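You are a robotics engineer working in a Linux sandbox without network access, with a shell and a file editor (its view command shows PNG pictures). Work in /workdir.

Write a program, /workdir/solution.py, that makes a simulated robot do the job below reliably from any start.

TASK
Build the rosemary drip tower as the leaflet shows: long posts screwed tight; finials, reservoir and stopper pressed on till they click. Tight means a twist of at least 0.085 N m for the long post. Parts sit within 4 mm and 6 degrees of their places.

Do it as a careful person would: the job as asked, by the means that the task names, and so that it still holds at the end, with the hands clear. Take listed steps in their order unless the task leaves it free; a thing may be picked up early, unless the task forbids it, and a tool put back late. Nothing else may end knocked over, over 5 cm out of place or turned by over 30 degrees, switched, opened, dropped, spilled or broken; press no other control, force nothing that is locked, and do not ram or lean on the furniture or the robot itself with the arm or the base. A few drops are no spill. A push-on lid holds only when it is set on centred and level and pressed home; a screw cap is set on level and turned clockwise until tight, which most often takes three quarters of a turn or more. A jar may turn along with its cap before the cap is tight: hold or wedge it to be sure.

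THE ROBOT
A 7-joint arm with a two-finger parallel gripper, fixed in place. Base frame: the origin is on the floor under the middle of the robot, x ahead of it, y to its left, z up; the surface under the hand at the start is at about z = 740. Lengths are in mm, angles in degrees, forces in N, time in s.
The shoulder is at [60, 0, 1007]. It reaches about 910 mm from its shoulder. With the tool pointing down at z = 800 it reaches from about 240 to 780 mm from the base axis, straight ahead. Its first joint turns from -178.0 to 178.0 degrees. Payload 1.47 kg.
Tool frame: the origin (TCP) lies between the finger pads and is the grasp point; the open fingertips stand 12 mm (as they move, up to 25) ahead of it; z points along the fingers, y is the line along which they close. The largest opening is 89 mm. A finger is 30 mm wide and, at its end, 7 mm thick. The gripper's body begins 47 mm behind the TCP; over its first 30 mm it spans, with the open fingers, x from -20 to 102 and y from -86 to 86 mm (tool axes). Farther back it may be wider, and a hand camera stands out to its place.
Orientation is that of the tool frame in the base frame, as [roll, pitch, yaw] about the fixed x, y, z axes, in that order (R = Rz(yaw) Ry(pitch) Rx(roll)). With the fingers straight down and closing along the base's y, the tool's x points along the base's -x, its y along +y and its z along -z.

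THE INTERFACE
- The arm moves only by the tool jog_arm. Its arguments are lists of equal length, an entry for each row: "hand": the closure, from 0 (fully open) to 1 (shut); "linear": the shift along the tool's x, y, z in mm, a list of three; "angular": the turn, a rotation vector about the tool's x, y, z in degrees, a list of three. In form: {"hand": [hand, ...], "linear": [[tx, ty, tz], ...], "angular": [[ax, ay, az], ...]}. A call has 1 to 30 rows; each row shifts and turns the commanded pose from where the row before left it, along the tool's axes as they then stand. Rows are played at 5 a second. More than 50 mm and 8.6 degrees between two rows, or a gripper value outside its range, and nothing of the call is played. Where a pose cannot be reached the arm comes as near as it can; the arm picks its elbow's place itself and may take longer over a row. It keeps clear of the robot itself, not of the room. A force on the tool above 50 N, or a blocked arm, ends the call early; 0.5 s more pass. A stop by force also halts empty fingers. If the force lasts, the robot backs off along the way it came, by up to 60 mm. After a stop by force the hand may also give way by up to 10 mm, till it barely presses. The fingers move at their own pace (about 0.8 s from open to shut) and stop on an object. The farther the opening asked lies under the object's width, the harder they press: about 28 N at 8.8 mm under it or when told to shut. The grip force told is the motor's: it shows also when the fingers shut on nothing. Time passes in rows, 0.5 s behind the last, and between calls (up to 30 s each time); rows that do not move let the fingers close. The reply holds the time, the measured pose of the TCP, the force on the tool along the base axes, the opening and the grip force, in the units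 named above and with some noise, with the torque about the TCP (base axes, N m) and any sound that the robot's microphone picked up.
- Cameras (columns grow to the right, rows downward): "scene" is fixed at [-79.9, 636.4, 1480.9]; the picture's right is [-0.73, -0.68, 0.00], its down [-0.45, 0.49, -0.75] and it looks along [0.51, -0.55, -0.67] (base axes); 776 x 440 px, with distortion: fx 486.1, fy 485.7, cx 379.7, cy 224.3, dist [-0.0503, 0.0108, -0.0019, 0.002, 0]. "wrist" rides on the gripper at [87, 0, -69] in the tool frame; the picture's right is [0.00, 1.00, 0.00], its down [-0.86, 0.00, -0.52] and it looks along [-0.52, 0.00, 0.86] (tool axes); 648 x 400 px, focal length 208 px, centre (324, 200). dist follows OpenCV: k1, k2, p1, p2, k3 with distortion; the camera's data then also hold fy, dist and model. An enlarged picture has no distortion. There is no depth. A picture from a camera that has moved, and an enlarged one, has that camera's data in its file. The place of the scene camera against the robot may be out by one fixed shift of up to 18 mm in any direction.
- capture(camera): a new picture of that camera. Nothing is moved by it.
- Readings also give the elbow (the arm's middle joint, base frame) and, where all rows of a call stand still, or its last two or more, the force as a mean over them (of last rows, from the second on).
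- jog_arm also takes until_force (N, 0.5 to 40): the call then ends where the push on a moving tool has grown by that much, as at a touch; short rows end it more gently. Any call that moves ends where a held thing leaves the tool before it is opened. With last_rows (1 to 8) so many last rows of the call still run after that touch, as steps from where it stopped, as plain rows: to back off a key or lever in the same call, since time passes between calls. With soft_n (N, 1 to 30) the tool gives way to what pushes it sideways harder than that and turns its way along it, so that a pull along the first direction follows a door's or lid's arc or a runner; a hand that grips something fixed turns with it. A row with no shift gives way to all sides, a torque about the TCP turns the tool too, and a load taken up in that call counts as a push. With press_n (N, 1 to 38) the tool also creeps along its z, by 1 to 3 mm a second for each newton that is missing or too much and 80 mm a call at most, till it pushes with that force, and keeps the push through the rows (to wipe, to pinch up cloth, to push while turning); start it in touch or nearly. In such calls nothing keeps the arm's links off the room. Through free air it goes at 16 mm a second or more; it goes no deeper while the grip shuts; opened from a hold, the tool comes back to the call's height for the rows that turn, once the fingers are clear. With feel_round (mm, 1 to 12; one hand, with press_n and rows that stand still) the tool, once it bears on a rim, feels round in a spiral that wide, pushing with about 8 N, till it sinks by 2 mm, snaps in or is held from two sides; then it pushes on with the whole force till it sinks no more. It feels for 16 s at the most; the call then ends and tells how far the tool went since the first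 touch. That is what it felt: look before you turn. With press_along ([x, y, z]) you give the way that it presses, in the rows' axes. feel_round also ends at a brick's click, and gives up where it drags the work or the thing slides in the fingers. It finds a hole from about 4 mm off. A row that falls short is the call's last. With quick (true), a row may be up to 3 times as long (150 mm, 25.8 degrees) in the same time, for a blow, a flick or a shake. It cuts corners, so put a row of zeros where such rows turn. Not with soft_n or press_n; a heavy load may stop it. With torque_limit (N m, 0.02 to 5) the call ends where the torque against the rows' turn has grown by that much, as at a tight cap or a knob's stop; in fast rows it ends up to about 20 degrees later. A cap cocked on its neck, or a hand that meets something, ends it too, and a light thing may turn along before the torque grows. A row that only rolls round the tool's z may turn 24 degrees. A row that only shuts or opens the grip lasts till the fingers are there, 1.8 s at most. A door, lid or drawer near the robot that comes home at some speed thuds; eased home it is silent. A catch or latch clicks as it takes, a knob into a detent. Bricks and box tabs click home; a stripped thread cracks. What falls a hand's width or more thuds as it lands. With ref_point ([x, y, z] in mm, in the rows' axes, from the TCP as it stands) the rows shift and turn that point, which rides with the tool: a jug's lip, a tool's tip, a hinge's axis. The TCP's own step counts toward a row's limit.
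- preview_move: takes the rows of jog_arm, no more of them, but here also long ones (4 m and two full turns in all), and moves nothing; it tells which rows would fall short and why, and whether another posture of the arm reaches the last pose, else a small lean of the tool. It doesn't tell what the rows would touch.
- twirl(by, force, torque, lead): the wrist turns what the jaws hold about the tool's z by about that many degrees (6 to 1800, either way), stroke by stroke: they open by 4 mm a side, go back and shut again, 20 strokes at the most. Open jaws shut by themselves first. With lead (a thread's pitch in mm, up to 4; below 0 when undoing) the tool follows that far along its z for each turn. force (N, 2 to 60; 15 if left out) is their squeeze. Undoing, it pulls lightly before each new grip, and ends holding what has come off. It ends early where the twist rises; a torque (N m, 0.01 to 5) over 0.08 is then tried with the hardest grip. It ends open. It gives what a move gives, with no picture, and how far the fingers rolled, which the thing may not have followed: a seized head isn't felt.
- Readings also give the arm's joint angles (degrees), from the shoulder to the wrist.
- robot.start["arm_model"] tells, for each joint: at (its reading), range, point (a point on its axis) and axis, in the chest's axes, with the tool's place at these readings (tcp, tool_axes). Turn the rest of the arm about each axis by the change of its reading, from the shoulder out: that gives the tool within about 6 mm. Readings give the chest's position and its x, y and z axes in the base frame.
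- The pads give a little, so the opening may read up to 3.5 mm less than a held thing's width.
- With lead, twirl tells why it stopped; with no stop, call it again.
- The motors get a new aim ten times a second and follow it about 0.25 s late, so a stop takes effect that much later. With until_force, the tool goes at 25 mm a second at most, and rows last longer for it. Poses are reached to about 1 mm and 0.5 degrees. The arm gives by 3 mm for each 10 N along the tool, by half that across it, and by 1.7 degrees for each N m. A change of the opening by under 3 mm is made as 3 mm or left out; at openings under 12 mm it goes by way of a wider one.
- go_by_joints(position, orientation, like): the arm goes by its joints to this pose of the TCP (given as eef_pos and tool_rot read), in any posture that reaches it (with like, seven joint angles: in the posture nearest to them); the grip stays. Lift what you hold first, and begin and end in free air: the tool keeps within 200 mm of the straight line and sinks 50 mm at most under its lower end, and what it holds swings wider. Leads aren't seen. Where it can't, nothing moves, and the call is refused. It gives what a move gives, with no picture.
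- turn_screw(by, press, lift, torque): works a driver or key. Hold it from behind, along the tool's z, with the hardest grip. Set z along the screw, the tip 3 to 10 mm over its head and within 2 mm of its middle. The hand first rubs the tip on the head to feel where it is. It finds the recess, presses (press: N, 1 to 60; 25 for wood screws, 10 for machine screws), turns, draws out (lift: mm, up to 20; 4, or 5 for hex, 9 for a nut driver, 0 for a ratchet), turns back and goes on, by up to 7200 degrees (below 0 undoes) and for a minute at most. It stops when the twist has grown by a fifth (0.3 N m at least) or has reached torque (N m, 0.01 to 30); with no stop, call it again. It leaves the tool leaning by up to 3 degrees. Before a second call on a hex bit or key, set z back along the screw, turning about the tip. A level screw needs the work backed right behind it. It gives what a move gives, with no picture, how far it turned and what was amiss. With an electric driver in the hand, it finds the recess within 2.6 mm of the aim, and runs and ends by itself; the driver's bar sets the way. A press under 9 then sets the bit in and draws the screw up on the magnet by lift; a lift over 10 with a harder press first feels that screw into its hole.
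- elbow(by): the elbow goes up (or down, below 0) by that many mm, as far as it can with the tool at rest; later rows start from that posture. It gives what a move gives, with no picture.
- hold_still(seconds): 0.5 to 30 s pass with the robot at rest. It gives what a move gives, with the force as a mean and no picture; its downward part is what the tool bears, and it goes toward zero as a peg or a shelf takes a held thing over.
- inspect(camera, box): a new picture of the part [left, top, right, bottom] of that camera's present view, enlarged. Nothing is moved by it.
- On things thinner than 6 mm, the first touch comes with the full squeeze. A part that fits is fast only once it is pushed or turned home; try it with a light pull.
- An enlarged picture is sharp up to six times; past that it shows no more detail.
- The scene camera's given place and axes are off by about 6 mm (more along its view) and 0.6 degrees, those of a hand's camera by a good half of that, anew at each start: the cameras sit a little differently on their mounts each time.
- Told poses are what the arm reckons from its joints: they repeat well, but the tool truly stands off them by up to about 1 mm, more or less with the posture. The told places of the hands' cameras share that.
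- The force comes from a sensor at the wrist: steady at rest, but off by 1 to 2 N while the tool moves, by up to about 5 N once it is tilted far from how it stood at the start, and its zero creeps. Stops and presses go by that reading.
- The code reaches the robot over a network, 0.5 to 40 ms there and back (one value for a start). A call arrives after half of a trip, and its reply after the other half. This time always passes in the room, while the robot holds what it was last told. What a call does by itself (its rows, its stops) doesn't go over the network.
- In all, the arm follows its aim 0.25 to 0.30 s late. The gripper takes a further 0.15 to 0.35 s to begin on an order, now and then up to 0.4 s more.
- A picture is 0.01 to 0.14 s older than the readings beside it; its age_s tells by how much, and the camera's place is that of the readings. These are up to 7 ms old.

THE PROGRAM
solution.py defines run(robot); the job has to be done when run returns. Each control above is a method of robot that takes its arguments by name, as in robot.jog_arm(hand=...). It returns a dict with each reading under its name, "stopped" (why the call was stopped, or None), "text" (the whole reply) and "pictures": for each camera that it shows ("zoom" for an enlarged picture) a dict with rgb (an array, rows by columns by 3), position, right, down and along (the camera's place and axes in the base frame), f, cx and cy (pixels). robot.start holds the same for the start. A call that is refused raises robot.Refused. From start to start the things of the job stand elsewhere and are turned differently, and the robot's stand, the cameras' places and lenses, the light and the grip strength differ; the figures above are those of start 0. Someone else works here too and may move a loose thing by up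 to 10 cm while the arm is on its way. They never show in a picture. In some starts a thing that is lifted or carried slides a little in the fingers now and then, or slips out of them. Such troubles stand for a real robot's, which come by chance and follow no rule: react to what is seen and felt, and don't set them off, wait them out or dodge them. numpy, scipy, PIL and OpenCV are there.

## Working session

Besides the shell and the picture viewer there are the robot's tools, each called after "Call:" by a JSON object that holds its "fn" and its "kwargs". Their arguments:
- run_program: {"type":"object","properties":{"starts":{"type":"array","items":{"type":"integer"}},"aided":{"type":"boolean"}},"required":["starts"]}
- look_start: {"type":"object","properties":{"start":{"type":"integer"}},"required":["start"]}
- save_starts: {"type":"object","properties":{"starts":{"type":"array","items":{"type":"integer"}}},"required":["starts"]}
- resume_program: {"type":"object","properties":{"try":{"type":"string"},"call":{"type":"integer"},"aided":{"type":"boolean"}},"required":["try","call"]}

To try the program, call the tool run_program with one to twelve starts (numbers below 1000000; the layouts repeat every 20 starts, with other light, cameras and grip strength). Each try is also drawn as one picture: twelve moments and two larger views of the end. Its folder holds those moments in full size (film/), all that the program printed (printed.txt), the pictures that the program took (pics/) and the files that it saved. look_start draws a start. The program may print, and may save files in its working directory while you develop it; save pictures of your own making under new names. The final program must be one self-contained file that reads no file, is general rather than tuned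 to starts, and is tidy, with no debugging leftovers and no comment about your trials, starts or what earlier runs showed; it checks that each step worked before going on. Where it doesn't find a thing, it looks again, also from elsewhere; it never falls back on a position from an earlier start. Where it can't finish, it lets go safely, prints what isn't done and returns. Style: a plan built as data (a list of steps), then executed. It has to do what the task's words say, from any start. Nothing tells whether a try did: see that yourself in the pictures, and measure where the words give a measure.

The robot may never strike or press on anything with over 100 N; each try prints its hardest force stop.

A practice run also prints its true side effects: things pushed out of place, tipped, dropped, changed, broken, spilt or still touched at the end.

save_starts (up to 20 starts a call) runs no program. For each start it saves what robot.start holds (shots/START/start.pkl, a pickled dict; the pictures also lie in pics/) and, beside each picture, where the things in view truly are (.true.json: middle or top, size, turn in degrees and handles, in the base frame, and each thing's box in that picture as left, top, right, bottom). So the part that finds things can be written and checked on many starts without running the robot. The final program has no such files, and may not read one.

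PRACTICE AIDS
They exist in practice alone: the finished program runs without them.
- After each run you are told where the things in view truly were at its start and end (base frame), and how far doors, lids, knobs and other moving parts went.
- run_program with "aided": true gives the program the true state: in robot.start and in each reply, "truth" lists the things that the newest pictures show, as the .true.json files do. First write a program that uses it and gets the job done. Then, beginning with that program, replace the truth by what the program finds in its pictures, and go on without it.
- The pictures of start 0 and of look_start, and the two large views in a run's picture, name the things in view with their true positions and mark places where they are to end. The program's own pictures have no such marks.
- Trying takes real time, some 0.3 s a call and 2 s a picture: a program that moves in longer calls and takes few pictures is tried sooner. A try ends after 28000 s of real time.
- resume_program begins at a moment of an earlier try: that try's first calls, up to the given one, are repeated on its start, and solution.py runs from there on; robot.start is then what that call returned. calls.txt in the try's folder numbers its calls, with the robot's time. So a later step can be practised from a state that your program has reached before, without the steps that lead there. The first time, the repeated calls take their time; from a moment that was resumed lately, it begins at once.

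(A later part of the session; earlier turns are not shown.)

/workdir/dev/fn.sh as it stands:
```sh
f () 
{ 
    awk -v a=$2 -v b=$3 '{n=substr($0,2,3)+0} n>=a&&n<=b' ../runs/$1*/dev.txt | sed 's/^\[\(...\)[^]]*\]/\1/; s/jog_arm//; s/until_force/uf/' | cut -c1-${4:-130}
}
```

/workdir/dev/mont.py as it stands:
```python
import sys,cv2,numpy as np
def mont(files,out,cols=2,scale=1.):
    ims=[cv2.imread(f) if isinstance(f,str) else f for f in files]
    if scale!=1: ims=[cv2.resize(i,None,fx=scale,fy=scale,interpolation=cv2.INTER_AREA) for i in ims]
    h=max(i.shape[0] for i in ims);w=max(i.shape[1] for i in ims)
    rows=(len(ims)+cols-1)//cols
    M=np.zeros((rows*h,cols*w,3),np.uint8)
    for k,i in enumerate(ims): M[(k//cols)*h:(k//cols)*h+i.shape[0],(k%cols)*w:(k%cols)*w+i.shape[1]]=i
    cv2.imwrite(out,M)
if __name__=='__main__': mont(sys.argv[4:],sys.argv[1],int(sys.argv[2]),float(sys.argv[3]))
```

Call:
{"fn": "run_program", "kwargs": {"starts": [0,1,2,7,8,9]}}

```text
start 0: the program ran to its end; ended at 1193 s after 612 calls; force stops 0; side effects: none; picture: runs/024_start0/film.png
truly, at the start (base frame, mm): tower base middle [478.0, 42.0, 757.0], turned -88.0 degrees; short post middle [494.0, 400.0, 791.0], turned -87.0 degrees; short post middle [497.0, 345.0, 791.0], turned -87.0 degrees; short post middle [500.0, 291.0, 791.0], turned -87.0 degrees; ring shelf middle [559.0, -161.0, 745.0], turned -22.0 degrees; ring shelf middle [631.0, -360.0, 745.0], turned 144.0 degrees; drip dish middle [368.0, 205.0, 747.0], turned -61.0 degrees; small carafe middle [719.0, 346.0, 773.0], turned 22.0 degrees; infusion cup middle [344.0, 444.0, 770.0], turned -35.0 degrees; steel filter middle [308.0, 108.0, 766.0], turned -40.0 degrees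; rosemary pod middle [489.0, 220.0, 769.0], turned 42.0 degrees; spreader lid middle [332.0, -50.0, 748.0], turned -42.0 degrees; drip valve middle [437.0, -354.0, 761.0], turned -74.0 degrees; long post middle [548.0, 403.0, 810.0], turned -87.0 degrees; finial middle [657.0, 386.0, 751.0], turned 86.0 degrees; long post middle [551.0, 348.0, 810.0], turned -87.0 degrees
truly, at the end (base frame, mm): tower base middle [476.0, 43.0, 757.0], turned -88.0 degrees; short post middle [530.0, 45.0, 923.0], turned -132.0 degrees; short post middle [450.0, -4.0, 923.0], turned -86.0 degrees; short post middle [447.0, 90.0, 923.0], turned -177.0 degrees; ring shelf middle [475.0, 44.0, 873.0], turned 32.0 degrees; ring shelf middle [475.0, 44.0, 953.0], turned 152.0 degrees; drip dish middle [475.0, 44.0, 766.0], turned -89.0 degrees; small carafe middle [475.0, 43.0, 796.0], turned -67.0 degrees; infusion cup middle [475.0, 44.0, 874.0], turned -95.0 degrees; steel filter middle [474.0, 44.0, 888.0], turned -72.0 degrees; drip valve middle [474.0, 44.0, 968.0], turned -28.0 degrees; long post middle [530.0, 45.0, 828.0], turned -124.0 degrees; finial middle [530.0, 45.0, 969.0], turned 73.0 degrees; long post middle [450.0, -4.0, 828.0], turned -125.0 degrees; finial middle [450.0, -4.0, 969.0], turned -92.0 degrees; long post middle [448.0, 89.0, 828.0], turned -109.0 degrees

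start 1: the program ran to its end; ended at 686 s after 283 calls; force stops 0; side effects: none; picture: runs/024_start1/film.png
truly, at the start (base frame, mm): tower base middle [447.0, 407.0, 757.0], turned -33.0 degrees; short post middle [278.0, 596.0, 791.0], turned -16.0 degrees; short post middle [331.0, 582.0, 791.0], turned -16.0 degrees; short post middle [384.0, 567.0, 791.0], turned -16.0 degrees; ring shelf middle [583.0, 264.0, 745.0], turned -36.0 degrees; ring shelf middle [847.0, 222.0, 745.0], turned -127.0 degrees; drip dish middle [182.0, 461.0, 747.0], turned -46.0 degrees; small carafe middle [290.0, 471.0, 773.0], turned -5.0 degrees; infusion cup middle [314.0, 260.0, 770.0], turned 136.0 degrees; steel filter middle [283.0, 341.0, 766.0], turned -134.0 degrees; rosemary pod middle [580.0, 3.0, 769.0], turned -144.0 degrees; spreader lid middle [697.0, 162.0, 748.0], turned 80.0 degrees; long post middle [292.0, 648.0, 810.0], turned -16.0 degrees; finial middle [631.0, 385.0, 751.0], turned -73.0 degrees; long post middle [345.0, 634.0, 810.0], turned -16.0 degrees; finial middle [253.0, 418.0, 751.0], turned 49.0 degrees
truly, at the end (base frame, mm): tower base middle [448.0, 407.0, 757.0], turned -33.0 degrees; short post middle [278.0, 596.0, 791.0], turned -16.0 degrees; short post middle [331.0, 581.0, 791.0], turned -16.0 degrees; short post middle [384.0, 567.0, 791.0], turned -16.0 degrees; ring shelf middle [448.0, 406.0, 873.0], turned -33.0 degrees; ring shelf middle [847.0, 222.0, 745.0], turned -127.0 degrees; drip dish middle [448.0, 408.0, 766.0], turned 56.0 degrees; small carafe middle [447.0, 408.0, 796.0], turned -9.0 degrees; infusion cup middle [448.0, 406.0, 874.0], turned 138.0 degrees; steel filter middle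 [529.0, 134.0, 766.0], turned -157.0 degrees; rosemary pod middle [580.0, 3.0, 769.0], turned -144.0 degrees; spreader lid middle [697.0, 162.0, 748.0], turned 80.0 degrees; drip valve middle [558.0, 90.0, 761.0], turned 32.0 degrees; long post middle [477.0, 452.0, 827.0], turned -18.0 degrees; finial middle [631.0, 385.0, 751.0], turned -73.0 degrees; long post middle [394.0, 410.0, 828.0], turned 3.0 degrees
217 steel filter: the steel filter slipped from the fingers
234 steel filter: the steel filter doesn't show on its seat
280 FAILED no steel filter can be found

start 2: the program ran to its end; ended at 1105 s after 592 calls; force stops 0; side effects: none; picture: runs/024_start2/film.png
truly, at the start (base frame, mm): tower base middle [375.0, 432.0, 757.0], turned 131.0 degrees; short post middle [176.0, 637.0, 791.0], turned -35.0 degrees; short post middle [221.0, 606.0, 791.0], turned -35.0 degrees; short post middle [267.0, 575.0, 791.0], turned -35.0 degrees; ring shelf middle [511.0, 303.0, 745.0], turned -42.0 degrees; ring shelf middle [724.0, 248.0, 745.0], turned -142.0 degrees; drip dish middle [-51.0, 642.0, 747.0], turned 106.0 degrees; small carafe middle [230.0, 255.0, 773.0], turned -47.0 degrees; infusion cup middle [47.0, 573.0, 770.0], turned -170.0 degrees; steel filter middle [141.0, 497.0, 766.0], turned -100.0 degrees; rosemary pod middle [244.0, 348.0, 769.0], turned -163.0 degrees; spreader lid middle [294.0, 300.0, 748.0], turned 60.0 degrees; drip valve middle [460.0, 95.0, 761.0], turned -146.0 degrees; long post middle [207.0, 682.0, 810.0], turned -35.0 degrees; finial middle [133.0, 391.0, 751.0], turned 171.0 degrees; long post middle [252.0, 651.0, 810.0], turned -35.0 degrees
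truly, at the end (base frame, mm): tower base middle [375.0, 432.0, 757.0], turned 131.0 degrees; short post middle [333.0, 396.0, 923.0], turned -70.0 degrees; short post middle [365.0, 485.0, 923.0], turned -55.0 degrees; ring shelf middle [374.0, 431.0, 873.0], turned 11.0 degrees; ring shelf middle [375.0, 431.0, 953.0], turned -109.0 degrees; drip dish middle [374.0, 432.0, 766.0], turned -18.0 degrees; small carafe middle [373.0, 431.0, 796.0], turned -6.0 degrees; infusion cup middle [374.0, 431.0, 874.0], turned 122.0 degrees; steel filter middle [373.0, 431.0, 888.0], turned -120.0 degrees; drip valve middle [374.0, 431.0, 968.0], turned -107.0 degrees; finial middle [365.0, 485.0, 969.0], turned 152.0 degrees; long post middle [334.0, 397.0, 827.0], turned -69.0 degrees; finial middle [333.0, 396.0, 969.0], turned 88.0 degrees; long post middle [365.0, 485.0, 828.0], turned -66.0 degrees; finial middle [426.0, 414.0, 969.0], turned -121.0 degrees; amber reservoir middle [374.0, 431.0, 1016.0], turned -109.0 degrees
160 infusion cup: the infusion cup slipped from the fingers

start 7: the program ran to its end; ended at 335 s after 111 calls; force stops 0; side effects: none; picture: runs/024_start7/film.png
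truly, at the start (base frame, mm): tower base middle [495.0, 387.0, 757.0], turned -136.0 degrees; short post middle [239.0, 614.0, 791.0], turned -13.0 degrees; short post middle [293.0, 601.0, 791.0], turned -13.0 degrees; short post middle [346.0, 589.0, 791.0], turned -13.0 degrees; ring shelf middle [679.0, 267.0, 745.0], turned -49.0 degrees; ring shelf middle [837.0, 121.0, 745.0], turned -12.0 degrees; drip dish middle [108.0, 615.0, 747.0], turned 34.0 degrees; small carafe middle [243.0, 506.0, 773.0], turned -46.0 degrees; infusion cup middle [274.0, 414.0, 770.0], turned -54.0 degrees; steel filter middle [127.0, 490.0, 766.0], turned -130.0 degrees; rosemary pod middle [584.0, 195.0, 769.0], turned 149.0 degrees; spreader lid middle [517.0, 138.0, 748.0], turned 121.0 degrees; drip valve middle [358.0, 217.0, 761.0], turned 73.0 degrees; long post middle [251.0, 666.0, 810.0], turned -13.0 degrees; finial middle [163.0, 383.0, 751.0], turned -122.0 degrees; long post middle [305.0, 654.0, 810.0], turned -13.0 degrees
truly, at the end (base frame, mm): tower base middle [493.0, 387.0, 757.0], turned -136.0 degrees; short post middle [239.0, 614.0, 791.0], turned -13.0 degrees; short post middle [293.0, 601.0, 791.0], turned -13.0 degrees; short post middle [346.0, 589.0, 791.0], turned -13.0 degrees; ring shelf middle [679.0, 267.0, 745.0], turned -49.0 degrees; ring shelf middle [837.0, 121.0, 745.0], turned -12.0 degrees; drip dish middle [108.0, 615.0, 747.0], turned 34.0 degrees; small carafe middle [243.0, 506.0, 773.0], turned -46.0 degrees; infusion cup middle [274.0, 414.0, 770.0], turned -54.0 degrees; steel filter middle [127.0, 490.0, 766.0], turned -130.0 degrees; rosemary pod middle [584.0, 195.0, 769.0], turned 149.0 degrees; spreader lid middle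 [517.0, 138.0, 748.0], turned 121.0 degrees; drip valve middle [358.0, 217.0, 761.0], turned 73.0 degrees; long post middle [608.0, 481.0, 748.0], turned 40.0 degrees; finial middle [163.0, 383.0, 751.0], turned -122.0 degrees; long post middle [508.0, 439.0, 828.0], turned -83.0 degrees
52 long post 1: the long post slipped from the fingers
107 FAILED the long post can't be taken where it lies

start 8: the program ran to its end; ended at 422 s after 125 calls; force stops 0; side effects: none; picture: runs/024_start8/film.png
truly, at the start (base frame, mm): tower base middle [552.0, 376.0, 757.0], turned 134.0 degrees; short post middle [303.0, 610.0, 791.0], turned -42.0 degrees; short post middle [344.0, 573.0, 791.0], turned -42.0 degrees; short post middle [385.0, 536.0, 791.0], turned -42.0 degrees; ring shelf middle [692.0, 237.0, 745.0], turned -35.0 degrees; ring shelf middle [889.0, 166.0, 745.0], turned 95.0 degrees; drip dish middle [412.0, 772.0, 747.0], turned -95.0 degrees; small carafe middle [431.0, 452.0, 773.0], turned -167.0 degrees; infusion cup middle [329.0, 410.0, 770.0], turned -134.0 degrees; steel filter middle [207.0, 445.0, 766.0], turned 165.0 degrees; rosemary pod middle [406.0, 173.0, 769.0], turned -59.0 degrees; spreader lid middle [578.0, 26.0, 748.0], turned -102.0 degrees; drip valve middle [556.0, 120.0, 761.0], turned 145.0 degrees; long post middle [339.0, 650.0, 810.0], turned -42.0 degrees; finial middle [463.0, 267.0, 751.0], turned -66.0 degrees; long post middle [380.0, 613.0, 810.0], turned -42.0 degrees
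truly, at the end (base frame, mm): tower base middle [552.0, 376.0, 757.0], turned 134.0 degrees; short post middle [303.0, 610.0, 791.0], turned -42.0 degrees; short post middle [344.0, 573.0, 791.0], turned -42.0 degrees; short post middle [385.0, 536.0, 791.0], turned -42.0 degrees; ring shelf middle [692.0, 237.0, 745.0], turned -35.0 degrees; ring shelf middle [889.0, 166.0, 745.0], turned 95.0 degrees; drip dish middle [491.0, 820.0, 747.0], turned -96.0 degrees; small carafe middle [431.0, 452.0, 773.0], turned -167.0 degrees; infusion cup middle [329.0, 410.0, 770.0], turned -134.0 degrees; steel filter middle [207.0, 445.0, 766.0], turned 165.0 degrees; rosemary pod middle [406.0, 173.0, 769.0], turned -59.0 degrees; spreader lid middle [578.0, 26.0, 748.0], turned -102.0 degrees; drip valve middle [556.0, 120.0, 761.0], turned 145.0 degrees; long post middle [604.0, 361.0, 828.0], turned -67.0 degrees; finial middle [463.0, 267.0, 751.0], turned -66.0 degrees; long post middle [513.0, 338.0, 828.0], turned -100.0 degrees
116 drip dish: the drip dish isn't where it was
122 FAILED the drip dish can't be taken where it lies

start 9: the program ran to its end; ended at 1136 s after 574 calls; force stops 0; side effects: none; picture: runs/024_start9/film.png
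truly, at the start (base frame, mm): tower base middle [289.0, 394.0, 757.0], turned -43.0 degrees; short post middle [262.0, 608.0, 791.0], turned -48.0 degrees; short post middle [298.0, 567.0, 791.0], turned -48.0 degrees; short post middle [335.0, 526.0, 791.0], turned -48.0 degrees; ring shelf middle [572.0, 280.0, 745.0], turned -46.0 degrees; ring shelf middle [615.0, 24.0, 745.0], turned 132.0 degrees; drip dish middle [63.0, 679.0, 747.0], turned 131.0 degrees; small carafe middle [-12.0, 642.0, 773.0], turned 154.0 degrees; infusion cup middle [100.0, 501.0, 770.0], turned 145.0 degrees; steel filter middle [429.0, 227.0, 766.0], turned -155.0 degrees; rosemary pod middle [657.0, 348.0, 769.0], turned -72.0 degrees; spreader lid middle [456.0, 353.0, 748.0], turned -87.0 degrees; drip valve middle [430.0, 75.0, 761.0], turned 159.0 degrees; long post middle [302.0, 644.0, 810.0], turned -48.0 degrees; finial middle [243.0, 796.0, 751.0], turned 80.0 degrees; long post middle [339.0, 603.0, 810.0], turned -48.0 degrees
truly, at the end (base frame, mm): tower base middle [287.0, 394.0, 757.0], turned -42.0 degrees; short post middle [303.0, 343.0, 923.0], turned -29.0 degrees; short post middle [234.0, 406.0, 923.0], turned -121.0 degrees; ring shelf middle [286.0, 394.0, 953.0], turned -42.0 degrees; ring shelf middle [286.0, 395.0, 873.0], turned -162.0 degrees; drip dish middle [286.0, 394.0, 766.0], turned 133.0 degrees; small carafe middle [285.0, 394.0, 796.0], turned 172.0 degrees; infusion cup middle [286.0, 394.0, 874.0], turned 118.0 degrees; steel filter middle [285.0, 395.0, 888.0], turned -123.0 degrees; drip valve middle [285.0, 394.0, 968.0], turned -154.0 degrees; long post middle [304.0, 343.0, 828.0], turned -72.0 degrees; finial middle [303.0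, 343.0, 969.0], turned -111.0 degrees; long post middle [235.0, 406.0, 827.0], turned -62.0 degrees; finial middle [234.0, 406.0, 969.0], turned 8.0 degrees; long post middle [324.0, 434.0, 828.0], turned -66.0 degrees; finial middle [323.0, 434.0, 969.0], turned -8.0 degrees
53 long post 1: the long post slipped from the fingers
```

```bash
cd /workdir; python3 dev/brief.py 024
```

```text
# 024_start0
47 prepared: !4 REFUSED go_by_joints it found no way there; nothing moved!
64 long post 1: c0.0/0 P.84 H.85 T.57 s3.8 tw1060 tw1* T.60 S.67
81 long post 2: c0.0/0 P.83 H.88 T.61 s3.6 tw1060 tw1* T.65 S.74 S.74
98 long post 3: c0.0/0 P.83 H.71 T.57 s3.6 tw1050 tw10* T.58 S.63 S.62
117 drip dish: c4.0/5 P.83 H.85 T.59 s0.1 T.52 S.92 S.92
137 carafe: c1.4/10 P.72 H.94 T.63 s5.0 T.63 S.74
156 lower shelf: c0.1/0 P.88 H.84 H.84 T.70 s0.1 T.69 S.86
228 infusion cup: c0.0/0 P.87 H.92 T.76 s29.6 !171 PECK [ 2.3 -0.5  2. ] 29.6! s29.2 !175 PECK [ 2.7 -0.7  5.7] 29.0! s28.8 !178 PECK [3.1 0.2 0.5] 28.8! s28.1 !184 PECK [ 3.4 -0.4  9.5] 27.5! s29.2 !189 PECK [ 2.1 -1.9  6.6] 26.9! s27.0 T.77 S.25 S.25 c0.4/10 P.91 H.91 !212 LOAD [ 1.9  0.8  0.2 -0.1  1.  -0.1]! T.77 s29.6 !218 PECK [ 2.4 -1.9  5.1] 29.6! s29.4 !222 PECK [2.6 0.2 4.1] 29.1! s-0.1 T.76 S.90
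267 steel filter: c1.5/10 P.89 H.92 T.81 s37.5 !246 PECK [ 0.6 -0.2  4.8] 32.9! s32.1 T.80 S.86 S.86
286 rosemary pod: c0.0/0 P.68 H.82 T.83 s0.3 T.64 S.80
305 spreader lid: c1.6/17 P.98 H.90 T.76 s-0.3 T.80 S.87
324 short post 1: c0.2/0 P.88 H.92 T.80 s0.1 T.87 S.79
342 short post 2: c0.1/0 P.87 H.90 T.83 s0.3 T.85 S.76
360 short post 3: c0.0/0 P.88 H.86 T.75 s0.1 T.74 S.68
379 upper shelf: c0.1/0 P.88 H.85 H.86 T.75 s-0.1 T.73 S.88
416 finial 1: c1.6/0 P.64 H.61 T.85 s2.0 T.80 S.82 S.86 s0.6 snap25 T.82 S.88
452 finial 2: c1.6/0 P.61 H.59 T.78 s2.3 T.76 S.83 S.89 s0.5 snap21 T.73 S.83
490 finial 3: c1.9/5 P.79 H.57 T.70 s1.6 T.72 S.73 S.62 s0.4 snap24 T.72 S.74
509 drip valve: c0.0/0 P.85 H.80 T.70 s-0.2 T.74 S.84
568 reservoir: c19.4/55 c13.0/65 P.75 H.43 !520 REFUSED go_by_joints it found no way there; nothing moved! H.69 s20.6 c0.0/0 P.81 H.80 T.81 s1.0 T.77 S.86 S.86 s1.4 snap19 T.76 S.85
606 stopper: c0.0/0 P.80 H.56 !579 LOAD [1.6 0.6 0.2 0.1 0.2 0. ]! T.81 s1.8 T.79 S.88 S.87 s-0.5 snap30 T.83 S.84
.. 
# 024_start1
46 prepared:
65 long post 1: c1.0/0 P.79 H.73 T.56 s4.0 tw1070 tw1* T.53 S.77 S.75
98 long post 2: c2.3/0 P.90 H.79 T.51 s3.5 T.56 S.71 S.72 P.75 tw1060 tw2* T.59 S.72 S.73
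126 long post 3: c5.4/5 P.86 H.80 T.55 s3.7 T.60 S.76 S.74 P.64 tw1070 tw1* T.61 S.82 S.83
145 drip dish: c3.9/5 P.84 H.85 T.53 s-1.0 T.51 S.89 S.90
164 carafe: c0.6/10 P.95 H.94 T.58 s-1.0 T.49 S.80 S.79
183 lower shelf: c0.1/0 P.89 H.87 H.86 T.62 s-0.6 T.56 S.84 S.85
207 infusion cup: c0.0/0 P.92 H.94 T.70 s29.5 !201 PECK [-3.5 -1.5  9.8] 29.5! s-0.2 T.70 S.90
..  c0.0/0 P.88 <217 [-0.8, 0.4, -0.1]he held thing left the tool; the commanded pose is now the measured one  [49 17 -3 91  1 72  4]> !217 steel filter: the steel filter slipped from the fingers! T.77 S.51 <224 [-1.5, 1.8, 3.4]stopped in row 2: the held thing left the tool; the commanded pose is now t> s11.4 <225 [-1.3, 1.5, 3.6]stopped in row 1: the held thing left the tool; the commanded pose is now t> T.57 S.22 S.16 <230 [-0.8, -0.1, 0.3]{'heard': 'thud'}> !234 steel filter: the steel filter doesn't show on its seat! !280 FAILED no steel filter can be found!
# 024_start2
46 prepared:
62 long post 1: c0.1/0 P.79 H.81 T.63 s3.6 tw1041* T.69 S.88 S.87
79 long post 2: c0.1/0 P.78 H.92 T.62 s3.9 tw1060 tw10* T.70 S.81 S.78
95 long post 3: c3.1/0 P.78 H.92 T.67 s4.3 tw1051* T.67 S.75 S.75
114 drip dish: c4.1/5 P.87 H.90 T.62 s1.1 T.61 S.97 S.97
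133 carafe: c0.8/10 P.93 H.95 T.63 s-0.2 T.59 S.90
152 lower shelf: c0.1/0 P.89 H.88 H.87 T.58 s0.4 T.68 S.90
207 infusion cup: c0.0/0 P.93 <160 [-0.3, -0.1, -0.1]the held thing left the tool; the commanded pose is now the measured one {'heard': 'thud'} [88 22  4 95 -2 64 > !160 infusion cup: the infusion cup slipped from the fingers! c10.3/55 c10.1/55 !168 REFUSED go_by_joints it found no way there; nothing moved! P.80 H.76 !177 REFUSED go_by_joints it found no way there; nothing moved! H.74 s20.4 c0.0/0 P.85 H.94 T.81 s0.4 T.78 S.91
226 steel filter: c0.0/0 P.85 H.93 T.84 s0.4 T.79 S.91
245 rosemary pod: c0.0/0 P.78 H.87 T.83 s0.8 T.81 S.82 S.83
264 spreader lid: c0.1/0 P.98 H.88 T.83 s0.3 T.86 S.94
283 short post 1: c0.1/0 P.90 H.85 T.78 s0.3 T.80 S.72
302 short post 2: c0.0/0 P.89 H.90 T.87 s0.5 T.87 S.84
321 short post 3: c0.1/0 P.90 H.72 !313 LOAD [-0.8 -0.2  2.2  0.1  0.3  0. ]! T.80 s-0.2 T.82 S.70
340 upper shelf: c0.1/0 P.89 H.86 H.86 T.81 s0.6 T.77 S.89
390 finial 1: c1.6/0 P.69 H.67 !351 LOAD [ 0.5 -0.   0.1  0.   3.9 -0. ]! T.85 H.67 T.81 H.71 T.83 s2.6 T.82 S.82 S.83 s1.1 snap29 T.75 S.80
427 finial 2: c1.5/0 P.73 H.80 T.72 s2.6 T.88 S.92 S.92 s1.1 snap23 T.88 S.92
466 finial 3: c7.7/25 P.79 H.66 T.80 s2.2 T.75 S.86 S.90 s1.1 snap25 T.72 S.88
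485 drip valve: c0.0/0 P.89 H.81 T.73 s0.1 T.73 S.87
545 reservoir: c18.5/55 c12.7/55 P.80 H.50 !495 REFUSED go_by_joints it found no way there; nothing moved! H.52 s20.9 c0.0/0 P.84 H.75 T.80 s2.1 T.73 S.86 S.88 s2.0 snap21 T.76 S.89 S.89
585 stopper: c0.0/0 P.80 H.82 T.84 s2.3 T.86 S.91 S.91 s-0.1 snap30 T.87 S.89
.. 
# 024_start7
43 prepared:
77 long post 1: c1.5/0 P.76 <52 [2.8, -2.8, 0.3]he held thing left the tool; the commanded pose is now the measured one {'heard': 'thud'} [46 34  2 71 -1 75 -> !52 long post 1: the long post slipped from the fingers! c3.0/0 P.84 H.59 T.51 s3.6 tw1019* T.51 S.65
107 long post 2: c5.5/5 P.82 H.85 T.52 s3.8 T.61 S.74 S.75 P.80 tw1040* T.59 S.73 S.73
..  noplan noplan noplan noplan noplan noplan !107 FAILED the long post can't be taken where it lies!
# 024_start8
45 prepared:
61 long post 1: c0.3/0 P.92 H.79 T.63 s3.7 tw1030* T.63 S.83 S.83
77 long post 2: c1.4/0 P.96 H.95 T.70 s4.1 tw1030* T.63 S.81 S.80
111 long post 3: c5.6/5 P.97 H.69 T.66 s3.5 T.66 S.75 S.77 P.78 tw1020* T.73 S.69
..  noplan c12.6/45 P.08 !116 drip dish: the drip dish isn't where it was! P.92 noplan noplan noplan noplan noplan noplan !122 FAILED the drip dish can't be taken where it lies!
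# 024_start9
46 prepared:
88 long post 1: c0.0/0 P.79 <53 [0.0, -0.3, -2.4]topped in row 5: the held thing left the tool; the commanded pose is now t> !53 long post 1: the long post slipped from the fingers! H.68 !56 LOAD [-0.4  1.7 -0.1 -0.6 -0.4 -0. ]! H.79 s15.4 c0.0/0 P.84 H.78 T.51 s4.2 tw1028* T.65 S.77
105 long post 2: c0.0/0 P.87 H.82 T.60 s4.0 tw1050 tw10* T.63 S.78 S.76
124 long post 3: c0.9/0 P.87 H.89 T.61 s3.9 tw1040 tw20* T.65 S.77 S.78
144 drip dish: c3.9/5 P.88 H.88 T.57 s0.5 T.55 S.93 S.93
164 carafe: c0.7/10 P.69 H.90 T.66 s5.4 T.60 S.80 S.81
194 lower shelf: c0.1/0 P.88 H.84 H.84 T.60 s21.8 !183 PECK [ 1.5 -3.2  5.5] 21.7! s22.5 !189 PECK [2.4 0.8 1.7] 16.8! s-0.2 T.61 S.87 S.87
216 infusion cup: c0.0/0 P.89 H.92 T.76 s29.9 !211 PECK [ 0.3 -0.3  0. ] 26.4! s0.3 T.75 S.91
245 steel filter: c0.0/0 P.86 H.90 T.81 s37.8 !236 PECK [ 2.3 -0.2 11.1] 37.3! s36.8 !240 PECK [ 0.3 -0.3  1.8] 34.4! s-0.1 T.64 S.89
263 rosemary pod: c0.0/0 P.75 H.88 T.59 s0.1 T.71 S.84 S.83
282 spreader lid: c0.0/0 P.98 H.86 T.71 s0.1 T.72 S.94
301 short post 1: c0.0/0 P.86 H.81 T.64 s0.4 T.68 S.77
320 short post 2: c0.2/0 P.92 H.84 T.80 s0.1 T.85 S.85
339 short post 3: c0.1/0 P.89 H.82 T.81 s0.2 T.88 S.87
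361 upper shelf: c0.1/0 P.89 H.40 H.77 !350 LOAD [-0.   0.7  3.9 -0.6 -0.3 -2.1]! T.75 H.40 H.79 !353 LOAD [-0.1  0.7  3.9 -0.6 -0.3 -2.1]! T.72 s-0.4 T.71 S.88
397 finial 1: c1.6/0 P.82 H.81 T.83 s2.2 T.84 S.75 S.66 s1.4 snap18 T.76 S.77
432 finial 2: c1.6/0 P.74 H.72 T.78 s2.5 T.83 S.94 S.93 s1.1 snap15 T.85 S.91
470 finial 3: c11.6/35 P.64 !441 REFUSED go_by_joints it found no way there; nothing moved! H.75 T.84 s1.4 T.74 S.90 S.93 s0.7 snap19 T.68 S.87
489 drip valve: c0.0/0 P.86 H.83 T.67 s0.1 T.70 S.83 S.83
545 reservoir: c16.9/55 c11.1/55 P.76 H.56 !498 REFUSED go_by_joints it found no way there; nothing moved! H.62 s19.8 c0.0/0 P.79 H.75 T.81 s1.5 T.83 S.88 S.86 s1.7 snap18 T.82 S.89
568 stopper: c1.4/5 P.80 H.78 T.88 s1.8 snap12 T.87 S.93 S.94
.. 
```

```bash
cd /workdir/dev && . ./fn.sh; f 024_start0 160 228 150
```

```text
160    1  [344.2, 443.5, 833.4] F [-0.5, 0.4, 0.2] w 62.7   
161    6 {'uf': 8} [344.0, 443.6, 806.4] F [-0.2, 0.3, 0.4] w 62.7   
162    1  [344.2, 443.6, 806.5] F [-0.3, 0.2, 0.4] w 49.2   
163    3  [344.2, 443.9, 848.9] F [-0.2, 0.0, -0.7] w 49.2   
164   go_by_joints 0  [344.0, 444.0, 931.5] F [-0.4, 0.2, -1.0] w 49.2   [ 57  13   0 107   0  60  -3]
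165   go_by_joints 0  [474.6, 44.4, 981.0] F [-0.2, 0.3, -0.6] w 49.2   [  6 -10   0 126   0  65   4]
166    fit fit found 0.92 shift [ 0.61 -0.32  0.21] turn [-0.08  0.02  0.  ]
166    fit fit found 0.92 shift [-0.09 -0.34  0.21] turn [-0.08  0.02 -0.01]
166    fit fit found 0.62 shift [ 0.67 -0.22  1.44] turn [0.01 0.42 0.03]
166    fit fit found 0.59 shift [-0.86 -0.28 -1.5 ] turn [-0.08 -0.26 -0.02]
166    fit fit found 0.92 shift [-0.09 -0.34  0.21] turn [-0.08  0.02 -0.01]
167    fit locate_tower found 0.76 shift [-0.09 -0.25 -0.14] turn [ 0.    0.   -0.14]
168    1  [473.9, 43.5, 977.4] F [-0.5, 0.3, -0.6] w 49.2   
169    6 {'uf': 6.0} [473.8, 43.6, 948.5] F [-0.2, 0.5, -0.6] w 49.2   
170    30 {'uf': 6.0} [475.0, 43.6, 940.2] F [1.8, -0.2, 1.4] w 49.2 stopped in row 10: the force on the tool changed by as much as was asked; t  
170 short 29.6
171    1  [474.4, 43.6, 940.6] F [2.9, 0.1, 0.5] w 49.2   
171 PECK [ 2.3 -0.5  2. ] 29.6
172    3  [473.6, 43.7, 945.6] F [-0.4, 0.1, -0.9] w 49.2   
173    28 {'uf': 6.0} [475.0, 43.4, 939.8] F [0.8, 0.3, 0.4] w 49.2 stopped in row 8: the force on the tool changed by as much as was asked; th  
173 short 29.2
174    3  [475.0, 43.4, 939.6] F [2.2, -0.4, 5.1] w 49.2   
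175    2  [474.5, 43.4, 939.9] F [2.7, 0.0, 0.2] w 49.2   
175 PECK [ 2.7 -0.7  5.7] 29.0
176    3  [473.9, 43.2, 945.6] F [-0.4, 0.2, -0.9] w 49.2   
177    28 {'uf': 6.0} [475.3, 43.1, 939.4] F [2.6, 0.5, -0.1] w 49.2 stopped in row 9: the force on the tool changed by as much as was asked; th  
177 short 28.8
178    1  [474.6, 43.5, 940.5] F [0.4, 0.9, 0.9] w 49.2   
178 PECK [3.1 0.2 0.5] 28.8
179    3  [475.8, 43.4, 945.8] F [-0.5, 0.5, -0.4] w 49.2   
180    28 {'uf': 6.0} [476.4, 43.5, 938.7] F [0.1, 0.0, 0.2] w 49.2 stopped in row 9: the force on the tool changed by as much as was asked; th  
180 short 28.1
181    3  [476.5, 43.4, 938.7] F [1.2, 0.3, 5.0] w 49.2   
182    2  [476.9, 43.4, 938.4] F [1.3, -0.1, 7.3] w 49.2   
183    2  [477.4, 43.1, 938.1] F [2.9, -0.1, 8.9] w 49.2   
184    3  [476.0, 43.5, 938.9] F [3.0, 0.7, -0.1] w 49.2   
184 PECK [ 3.4 -0.4  9.5] 27.5
185    3  [475.1, 43.4, 944.7] F [-0.4, 0.4, -0.7] w 49.2   
186    27 {'uf': 6.0} [476.4, 42.9, 939.8] F [0.1, 0.4, 0.5] w 49.2 stopped in row 7: the force on the tool changed by as much as was asked; th  
186 short 29.2
187    3  [477.5, 43.0, 939.2] F [-1.5, -0.4, 5.7] w 49.2   
188    2  [478.4, 43.6, 937.5] F [1.6, -1.6, 6.0] w 49.2   
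189    2  [478.2, 43.5, 937.6] F [2.5, -0.2, -0.1] w 49.2   
189 PECK [ 2.1 -1.9  6.6] 26.9
190    22 {'uf': 6.0} [478.1, 43.4, 937.6] F [2.7, -0.1, 0.2] w 49.2 stopped in row 4: the force on the tool changed by as much as was asked; th  
190 short 27.0
191    3  [478.5, 43.7, 937.5] F [3.5, 1.3, 3.9] w 49.2   
192    2  [478.4, 43.6, 937.5] F [4.0, 0.7, 8.4] w 49.2   
193    2  [478.2, 43.5, 937.5] F [5.4, 0.3, 11.3] w 49.2   
194    2  [477.9, 43.4, 937.6] F [6.8, 1.6, 11.7] w 49.2   
195    4  [477.4, 43.4, 938.3] F [2.5, 0.6, 0.8] w 49.2   
196    1  [475.6, 43.9, 937.1] F [-0.4, 0.5, 0.5] w 57.6   
197    5  [476.6, 43.4, 1007.1] F [-0.2, 0.5, 0.5] w 57.6   
198    fit locate_tower found 0.77 shift [ 0.08  0.14 -0.07] turn [0.   0.   0.01]
198    fit best found 0.25 shift [ 0.42  0.53 -0.22] turn [-0.32  0.42 -0.  ]
198    fit best found 0.25 shift [-0.08 -0.12  0.18] turn [ 0.04  0.22 -0.  ]
199    1  [476.7, 43.6, 1007.2] F [0.0, 0.3, 0.5] w 88.5   
200   go_by_joints 0  [424.9, -2.3, 979.7] F [-0.7, 1.0, 0.5] w 88.5   [ -6 -30  -1 147  15  53 -56]
202   go_by_joints 0  [417.6, 77.4, 979.8] F [-1.3, -0.5, 0.6] w 88.5   [ 17 -30   2 147 -15  52  56]
203 plan infusion cup ('cost 0.4 lean 10', array([-0.24,  0.14, 69.11]))
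204    1  [417.7, 77.2, 979.8] F [-1.4, -0.4, 0.5] w 63.6   
205   go_by_joints 0  [491.9, 41.4, 975.3] F [-0.3, 0.5, 0.2] w 63.6   [  6  -1  -2 115   3  73   2]
206    fit fit_loose found 0.91 shift [-0.1   0.04 -0.09] turn [ 0.  0. -0.]
207    1  [492.0, 41.6, 960.6] F [0.1, 0.4, -0.1] w 63.6   
208    6 {'uf': 8} [492.2, 41.5, 933.2] F [0.2, 0.2, 0.5] w 63.6   
209    1  [492.0, 41.5, 933.1] F [-0.1, 0.5, 0.4] w 48.9   
210    3  [491.3, 41.8, 975.9] F [-0.1, 0.4, -0.8] w 48.9   
211   go_by_joints 0  [474.5, 43.6, 983.0] F [-0.6, 0.1, -1.0] w 48.9   [  7 -18   0 135  -1  53   6]
212    fit fit found 0.91 shift [ 1.96 -0.71  0.17] turn [-0.13 -1.04  0.13]
212    fit fit found 0.90 shift [-1.07 -0.8  -0.66] turn [-0.19  0.92  0.08]
212    fit fit found 0.90 shift [ 1.15 -0.73  0.73] turn [-0.13 -1.04  0.1 ]
212    fit fit found 0.90 shift [ 2.93 -0.67  0.58] turn [-0.07 -3.    0.11]
212    fit fit found 0.90 shift [ 1.15 -0.73  0.73] turn [-0.13 -1.04  0.1 ]
212 LOAD [ 1.9  0.8  0.2 -0.1  1.  -0.1]
213    fit locate_tower found 0.77 shift [ 0.29 -0.01 -0.1 ] turn [0.   0.   0.24]
214    1  [474.3, 43.8, 979.8] F [-0.5, -0.2, -0.4] w 48.9   
215    6 {'uf': 6.0} [473.3, 44.0, 950.6] F [-0.8, 0.1, -0.7] w 48.9   
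216    30 {'uf': 6.0} [475.0, 43.5, 942.3] F [-0.7, -0.2, 0.8] w 48.9 stopped in row 10: the force on the tool changed by as much as was asked; t  
216 short 29.6
217    3  [474.3, 43.4, 942.3] F [1.9, -2.1, 4.7] w 48.9   
218    2  [473.7, 43.4, 942.6] F [1.2, -1.4, 0.2] w 48.9   
218 PECK [ 2.4 -1.9  5.1] 29.6
219    3  [473.8, 43.0, 948.6] F [-0.9, -0.1, -0.5] w 48.9   
220    28 {'uf': 6.0} [474.9, 43.2, 942.1] F [1.6, 0.0, 0.9] w 48.9 stopped in row 9: the force on the tool changed by as much as was asked; th  
220 short 29.4
221    3  [475.4, 43.6, 941.8] F [2.1, 0.0, 3.7] w 48.9   
222    2  [474.8, 43.5, 942.1] F [2.0, 0.3, 0.2] w 48.9   
222 PECK [2.6 0.2 4.1] 29.1
223    3  [474.3, 43.7, 947.5] F [-0.8, 0.3, -0.4] w 48.9   
224    28 {'uf': 6.0} [475.7, 43.4, 912.6] F [-1.4, 0.0, 0.8] w 48.9 stopped in row 27: the force on the tool changed by as much as was asked; t  
224 short -0.1
225    1  [474.9, 43.0, 912.8] F [-0.7, 0.3, 1.0] w 48.9   
226    1  [474.9, 43.0, 912.9] F [-0.6, 0.0, 0.7] w 57.3   
227    5  [474.6, 43.6, 983.1] F [-1.2, 0.0, 0.5] w 57.3   
228    fit locate_tower found 0.76 shift [-0.22  0.16 -0.18] turn [ 0.    0.   -0.21]
228    fit best found 0.90 shift [-0.01 -0.44 -0.06] turn [ 0.08  0.07 -0.  ]
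228 === STATE infusion cup
228 plan steel filter ('cost 1.5 lean 10', array([ 0.24,  0.14, 69.11]))
```

```bash
cd /workdir/dev && cat hook.py common.py fn.sh state.py show.py; ls ../runs/024_start0; head -c 1500 ../runs/024_start0/calls.txt
```

```text
# ================================================================ DEV HOOKS
import pickle, traceback, base64, zlib
DEV = dict(log=[], n=0, f=None, robot=None, clock=0)
np.set_printoptions(suppress=True, linewidth=200, precision=2)
def say(*a):
    if DEV['f'] is None: DEV['f'] = open('dev.txt', 'w')
    print(f"[{DEV['n']:3d} {DEV['clock']:6.1f} {time.process_time():5.0f}]", *a, file=DEV['f'], flush=True)
class Spy:
    def __init__(self, robot):
        self.r, self.start, self.Refused = robot, robot.start, robot.Refused
    def __getattr__(self, name):
        def call(**kw):
            try:
                r = getattr(self.r, name)(**kw)
            except self.Refused as e:
                say('REFUSED', name, e); raise
            DEV['n'] += 1; DEV['clock'] = r.get('clock', DEV['clock'])
            if 'truth' in r: DEV['truth'] = r['truth']
            if name not in ('inspect', 'capture'):
                opts = {k: v for k, v in kw.items() if k not in ('hand', 'linear', 'angular', 'position', 'orientation', 'like')}
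                extra = {k: v for k, v in r.items() if k not in ('stopped', 'text', 'clock', 'eef_pos', 'tool_rot', 'force', 'torque', 'grip_width', 'grasp_force', 'joint angles', 'elbow', 'chest position', 'chest axes', 'pictures', 'truth', 'mean force') and not k.startswith(('joints allow', 'stopped in'))}
                say(' ', name, len(kw.get('hand', [])), opts or '', r.get('eef_pos'), 'F', r.get('force'), 'w', r.get('grip_width'), (r['stopped'] or '')[:75], extra or '', np.round(r['joint angles']).astype(int) if name == 'go_by_joints' else '')
            DEV.setdefault('texts', []).append((DEV['n'], name, kw, r['text']))
            return r
        return call
_photo = Eyes.photograph
def photo(self, points):
    p = _photo(self, points)
    p.n = DEV['n']
    DEV['log'].append(dict(n=p.n, position=p.told[:3, 3], right=p.told[:3, 0], down=p.told[:3, 1], along=p.told[:3, 2], f=p.f, cx=p.centre[0] + .5, cy=p.centre[1] + .5, mount=self.mount, tool=self.tool(p), w=self.mover.opening, truth=DEV.get('truth'),
                           things=[(t.kind.name, t.pose, t.fitted) for t in self.room.things], load=self.mover.load and (self.mover.load.kind.name, self.mover.load.pose)))
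    return p
Eyes.photograph = photo
_fit = fit_pose
def fit_pose(pictures, solids, pose, spread, others=(), reaches=(5, 3, 2, 2), pivot=None):
    T, found = _fit(pictures, solids, pose, spread, others, reaches, pivot)
    if len(pictures) == 1:
        import sys
        say('   fit', sys._getframe(1).f_code.co_name, 'found %.2f' % found, 'shift', T[:3, 3] - pose[:3, 3], 'turn', turn_vector(T @ inverse(pose)))
        DEV['log'][-1].setdefault('fits', []).append(pictures[0].trace(solids, T, others, 7)[1].astype(np.float32))
        DEV['log'][-1].setdefault('found', []).append((sys._getframe(1).f_code.co_name, found))
    return T, found
def report(room):
    truth = DEV.get('truth') or []
    for t in room.things:
        say('thing', t.kind.name, (t.pose[:3, 3] if t.kind in (LEAFLET, RACK) else t.middle).round(1), 'yaw %.0f tilt %.0f' % (bearing(t.pose[:3, 2] if tilt(t.pose) > 45 else t.pose[:3, 0]), tilt(t.pose)))
def finish():
    pickle.dump(DEV['log'], open('log.pkl', 'wb')); pickle.dump(DEV.get('texts'), open('texts.pkl', 'wb'))
def save_state(b, tag):
    names = {id(t): n for n, t in b.built.items()}
    st = dict(things=[(t.kind.name, t.pose, t.fitted, names.get(id(t))) for t in b.room.things], mount=b.eyes.mount, camera=b.eyes.camera, table=b.room.table, closure=b.mover.closure, aim=b.mover.aim,
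              start={k: v for k, v in DEV['start'].items() if k in ('arm_model', 'chest position', 'eef_pos', 'tool_rot')}, lens=(b.eyes.lens.f, b.eyes.lens.centre), n=DEV['n'], load=b.mover.load and (b.mover.load.kind.name, b.mover.load.pose))
    DEV.setdefault('states', {})[DEV['n']] = st
    pickle.dump(DEV['states'], open('states.pkl', 'wb')); say('=== STATE', tag)
def make_builder(robot):
    if 'STATE' not in globals():
        DEV['start'] = robot.start
        return Builder(robot, PLAN)
    st = pickle.loads(zlib.decompress(base64.b64decode(STATE)))
    kinds = {k.name: k for k in globals().values() if isinstance(k, Kind)}
    DEV['start'], DEV['n'] = st['start'], st['n']
    b = Builder.__new__(Builder); b.robot = robot
    b.room = Room(Chain(st['start']), st['table']); b.mover = Mover(robot, b.room); b.mover.closure, b.mover.aim = st['closure'], st['aim']
    b.mover.load = st['load'] and Thing(kinds[st['load'][0]], st['load'][1])
    e = b.eyes = Eyes.__new__(Eyes); e.robot, e.mover, e.room, e.parts = robot, b.mover, b.room, [BASE] + [s.kind for s in PLAN]
    e.lens = Picture(dict(right=[1, 0, 0], down=[0, 1, 0], along=[0, 0, 1], position=[0, 0, 0], rgb=np.zeros((400, 648, 3), np.uint8), f=st['lens'][0], cx=st['lens'][1][0] + .5, cy=st['lens'][1][1] + .5))
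    b.hand = Hand(b.mover, b.eyes)
    e.camera, e.mount, b.built = st['camera'], st['mount'], {}
    for kind, pose, fitted, name in st['things']:
        b.room.things.append(Thing(kinds[kind], frame(pose[:3, 3], Rotation.from_matrix(pose[:3, :3] / np.linalg.norm(pose[:3, :3], axis=0)).as_matrix()), fitted))
        if name: b.built[name] = b.room.things[-1]
    return b

_plan = Room.plan_carry
def plan(self, thing, seat, lift, w=0.0):
    c = _plan(self, thing, seat, lift, w)
    say('plan', thing.kind.name, c and ('cost %.1f lean %.0f' % (c.cost, 180 - tilt(c.grip)), c.grip[:3, 3]))
    return c
Room.plan_carry = plan
_lower = Hand.lower
def lower(self, place, entry):
    r = _lower(self, place, entry); say('short %.1f' % r); return r
Hand.lower = lower

import builtins
def print(*a, **k):
    if k.get('file'): return builtins.print(*a, **k)
    say('TROUBLE', *a); builtins.print(DEV['n'], *[str(x)[:400] for x in a])

_ll = Eyes.locate_load
def ll(self):
    load = self.mover.load
    before = load.pose.copy(); r = _ll(self)
    d = difference(load.pose, before)
    if np.abs(d).max() > 1.5 or not np.abs(d).max() > 1e-9: say('LOAD', d.round(1))
Eyes.locate_load = ll
_push = Hand.push
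def push(self, place, free, hardest, is_done):
    r = _push(self, place, free, hardest, is_done)
    import sys
    if sys._getframe(1).f_code.co_name == 'enter': say('PECK', r.round(1), '%.1f' % (self.mover.deepest - place[2, 3]))
    return r
Hand.push = push
import sys,glob,pickle,time
exec(''.join(open(f).read() for f in sorted(glob.glob('/workdir/src/*.py'))))
from ld import load
from mont import mont
np.set_printoptions(suppress=True,linewidth=200,precision=2)
def draw(pic,items,scale=1.0,others=()):
    im=cv2.resize(pic.rgb[:,:,::-1],None,fx=scale,fy=scale,interpolation=cv2.INTER_CUBIC)
    im=(255*(im/255.)**.75).astype(np.uint8)
    for solids,T in items:
        for u in pic.trace(solids,T,others,6/scale)[1]:
            cv2.circle(im,tuple(((u+.5)*scale*16-8).astype(int)),14,(0,255,255),-1,cv2.LINE_AA,4)
    return im
f () 
{ 
    awk -v a=$2 -v b=$3 '{n=substr($0,2,3)+0} n>=a&&n<=b' ../runs/$1*/dev.txt | sed 's/^\[\(...\)[^]]*\]/\1/; s/jog_arm//; s/until_force/uf/' | cut -c1-${4:-130}
}
# state.py RUN CALL -> dev/st.py
import sys,glob,pickle,zlib,base64
S=pickle.load(open(glob.glob(f'/workdir/runs/{sys.argv[1]}*')[0]+'/states.pkl','rb'))
open('/workdir/dev/st.py','w').write('STATE = %r\n'%base64.b64encode(zlib.compress(pickle.dumps(S[int(sys.argv[2])]))).decode())
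# show.py RUN scale cols n n n ... -> /tmp/a.png  (overlays of fits)
import sys,glob,pickle,cv2,numpy as np
from mont import mont
d=glob.glob(f'/workdir/runs/{sys.argv[1]}*')[0]
L=pickle.load(open(d+'/log.pkl','rb'))
F=[x for x in sorted(glob.glob(d+'/pics/*.png')) if '/000_' not in x][-len(L):]
out=[]; want=[int(a) for a in sys.argv[4:]]
for l,f in zip(L,F):
    if l['n'] in want or not want:
        im=cv2.imread(f); im=(255*(im/255.)**.8).astype(np.uint8)
        for k,uv in enumerate((l.get('fits',[])[:1]+l.get('fits',[])[1:][-2:])):
            for u in uv: cv2.circle(im,tuple((u*16).astype(int)),20,[(0,255,255),(255,0,255),(0,255,0)][k],-1,cv2.LINE_AA,4)
        cv2.putText(im,str(l['n']),(5,25),0,.9,(0,0,255),2); out.append(im)
mont(out,'/tmp/a.png',int(sys.argv[3]),float(sys.argv[2]))
calls.txt
dev.txt
film
film.png
log.pkl
pics
printed.txt
solution.py
states.pkl
texts.pkl
1 0.9 s jog_arm
2 3.2 s go_by_joints
3 5.5 s go_by_joints
4 5.8 s inspect
5 6.7 s jog_arm
6 12.6 s jog_arm
7 13.0 s inspect
8 14.4 s go_by_joints
9 14.8 s inspect
10 16.4 s go_by_joints
11 16.7 s inspect
12 19.0 s go_by_joints
13 19.3 s inspect
14 21.9 s go_by_joints
15 22.2 s inspect
16 24.6 s go_by_joints
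17 24.9 s inspect
18 26.1 s go_by_joints
19 26.5 s inspect
20 27.8 s go_by_joints
21 28.1 s inspect
22 29.6 s go_by_joints
23 30.0 s inspect
24 45.4 s go_by_joints
25 45.7 s inspect
26 47.4 s go_by_joints
27 48.3 s go_by_joints
28 48.6 s inspect
29 49.5 s go_by_joints
30 51.1 s go_by_joints
31 51.5 s inspect
32 53.8 s go_by_joints
33 54.7 s go_by_joints
34 55.0 s inspect
35 56.1 s go_by_joints
36 58.3 s go_by_joints
37 58.6 s inspect
38 60.3 s go_by_joints
39 61.2 s go_by_joints
40 61.5 s inspect
41 62.4 s go_by_joints
42 64.1 s go_by_joints
43 64.4 s inspect
44 88.3 s go_by_joints
45 88.6 s inspect
46 91.8 s go_by_joints
47 92.1 s inspect
48 93.9 s jog_arm
49 96.2 s go_by_joints
50 96.6 s inspect
51 97.4 s jog_arm
52 100.8 s jog_arm
53 102.2 s jog_arm
54 103.9 s jog_arm
55 106.3 s go_by_joints
56 106.7 s inspect
57 107.3 s inspect
58 108.2 s jog_arm
59 111.4 s jog_arm
60 114.7 s jog_arm
61 178.6 s twirl
62 199.1 s twirl
63 200.8 s jog_arm
64 201.2 s inspect
65 202.7 s jog_arm
66 204.6 s go_by_joints
67 204.9 s inspect
68 205.9 s jog_arm
69 209.3 s jog_arm
70 210.5 s jog_arm
71 212.2 s jog_arm
72 214.8 s go_by_joints
73 215.2 s inspect
74 215.9 s inspect
75 217.6 s jog_arm
```

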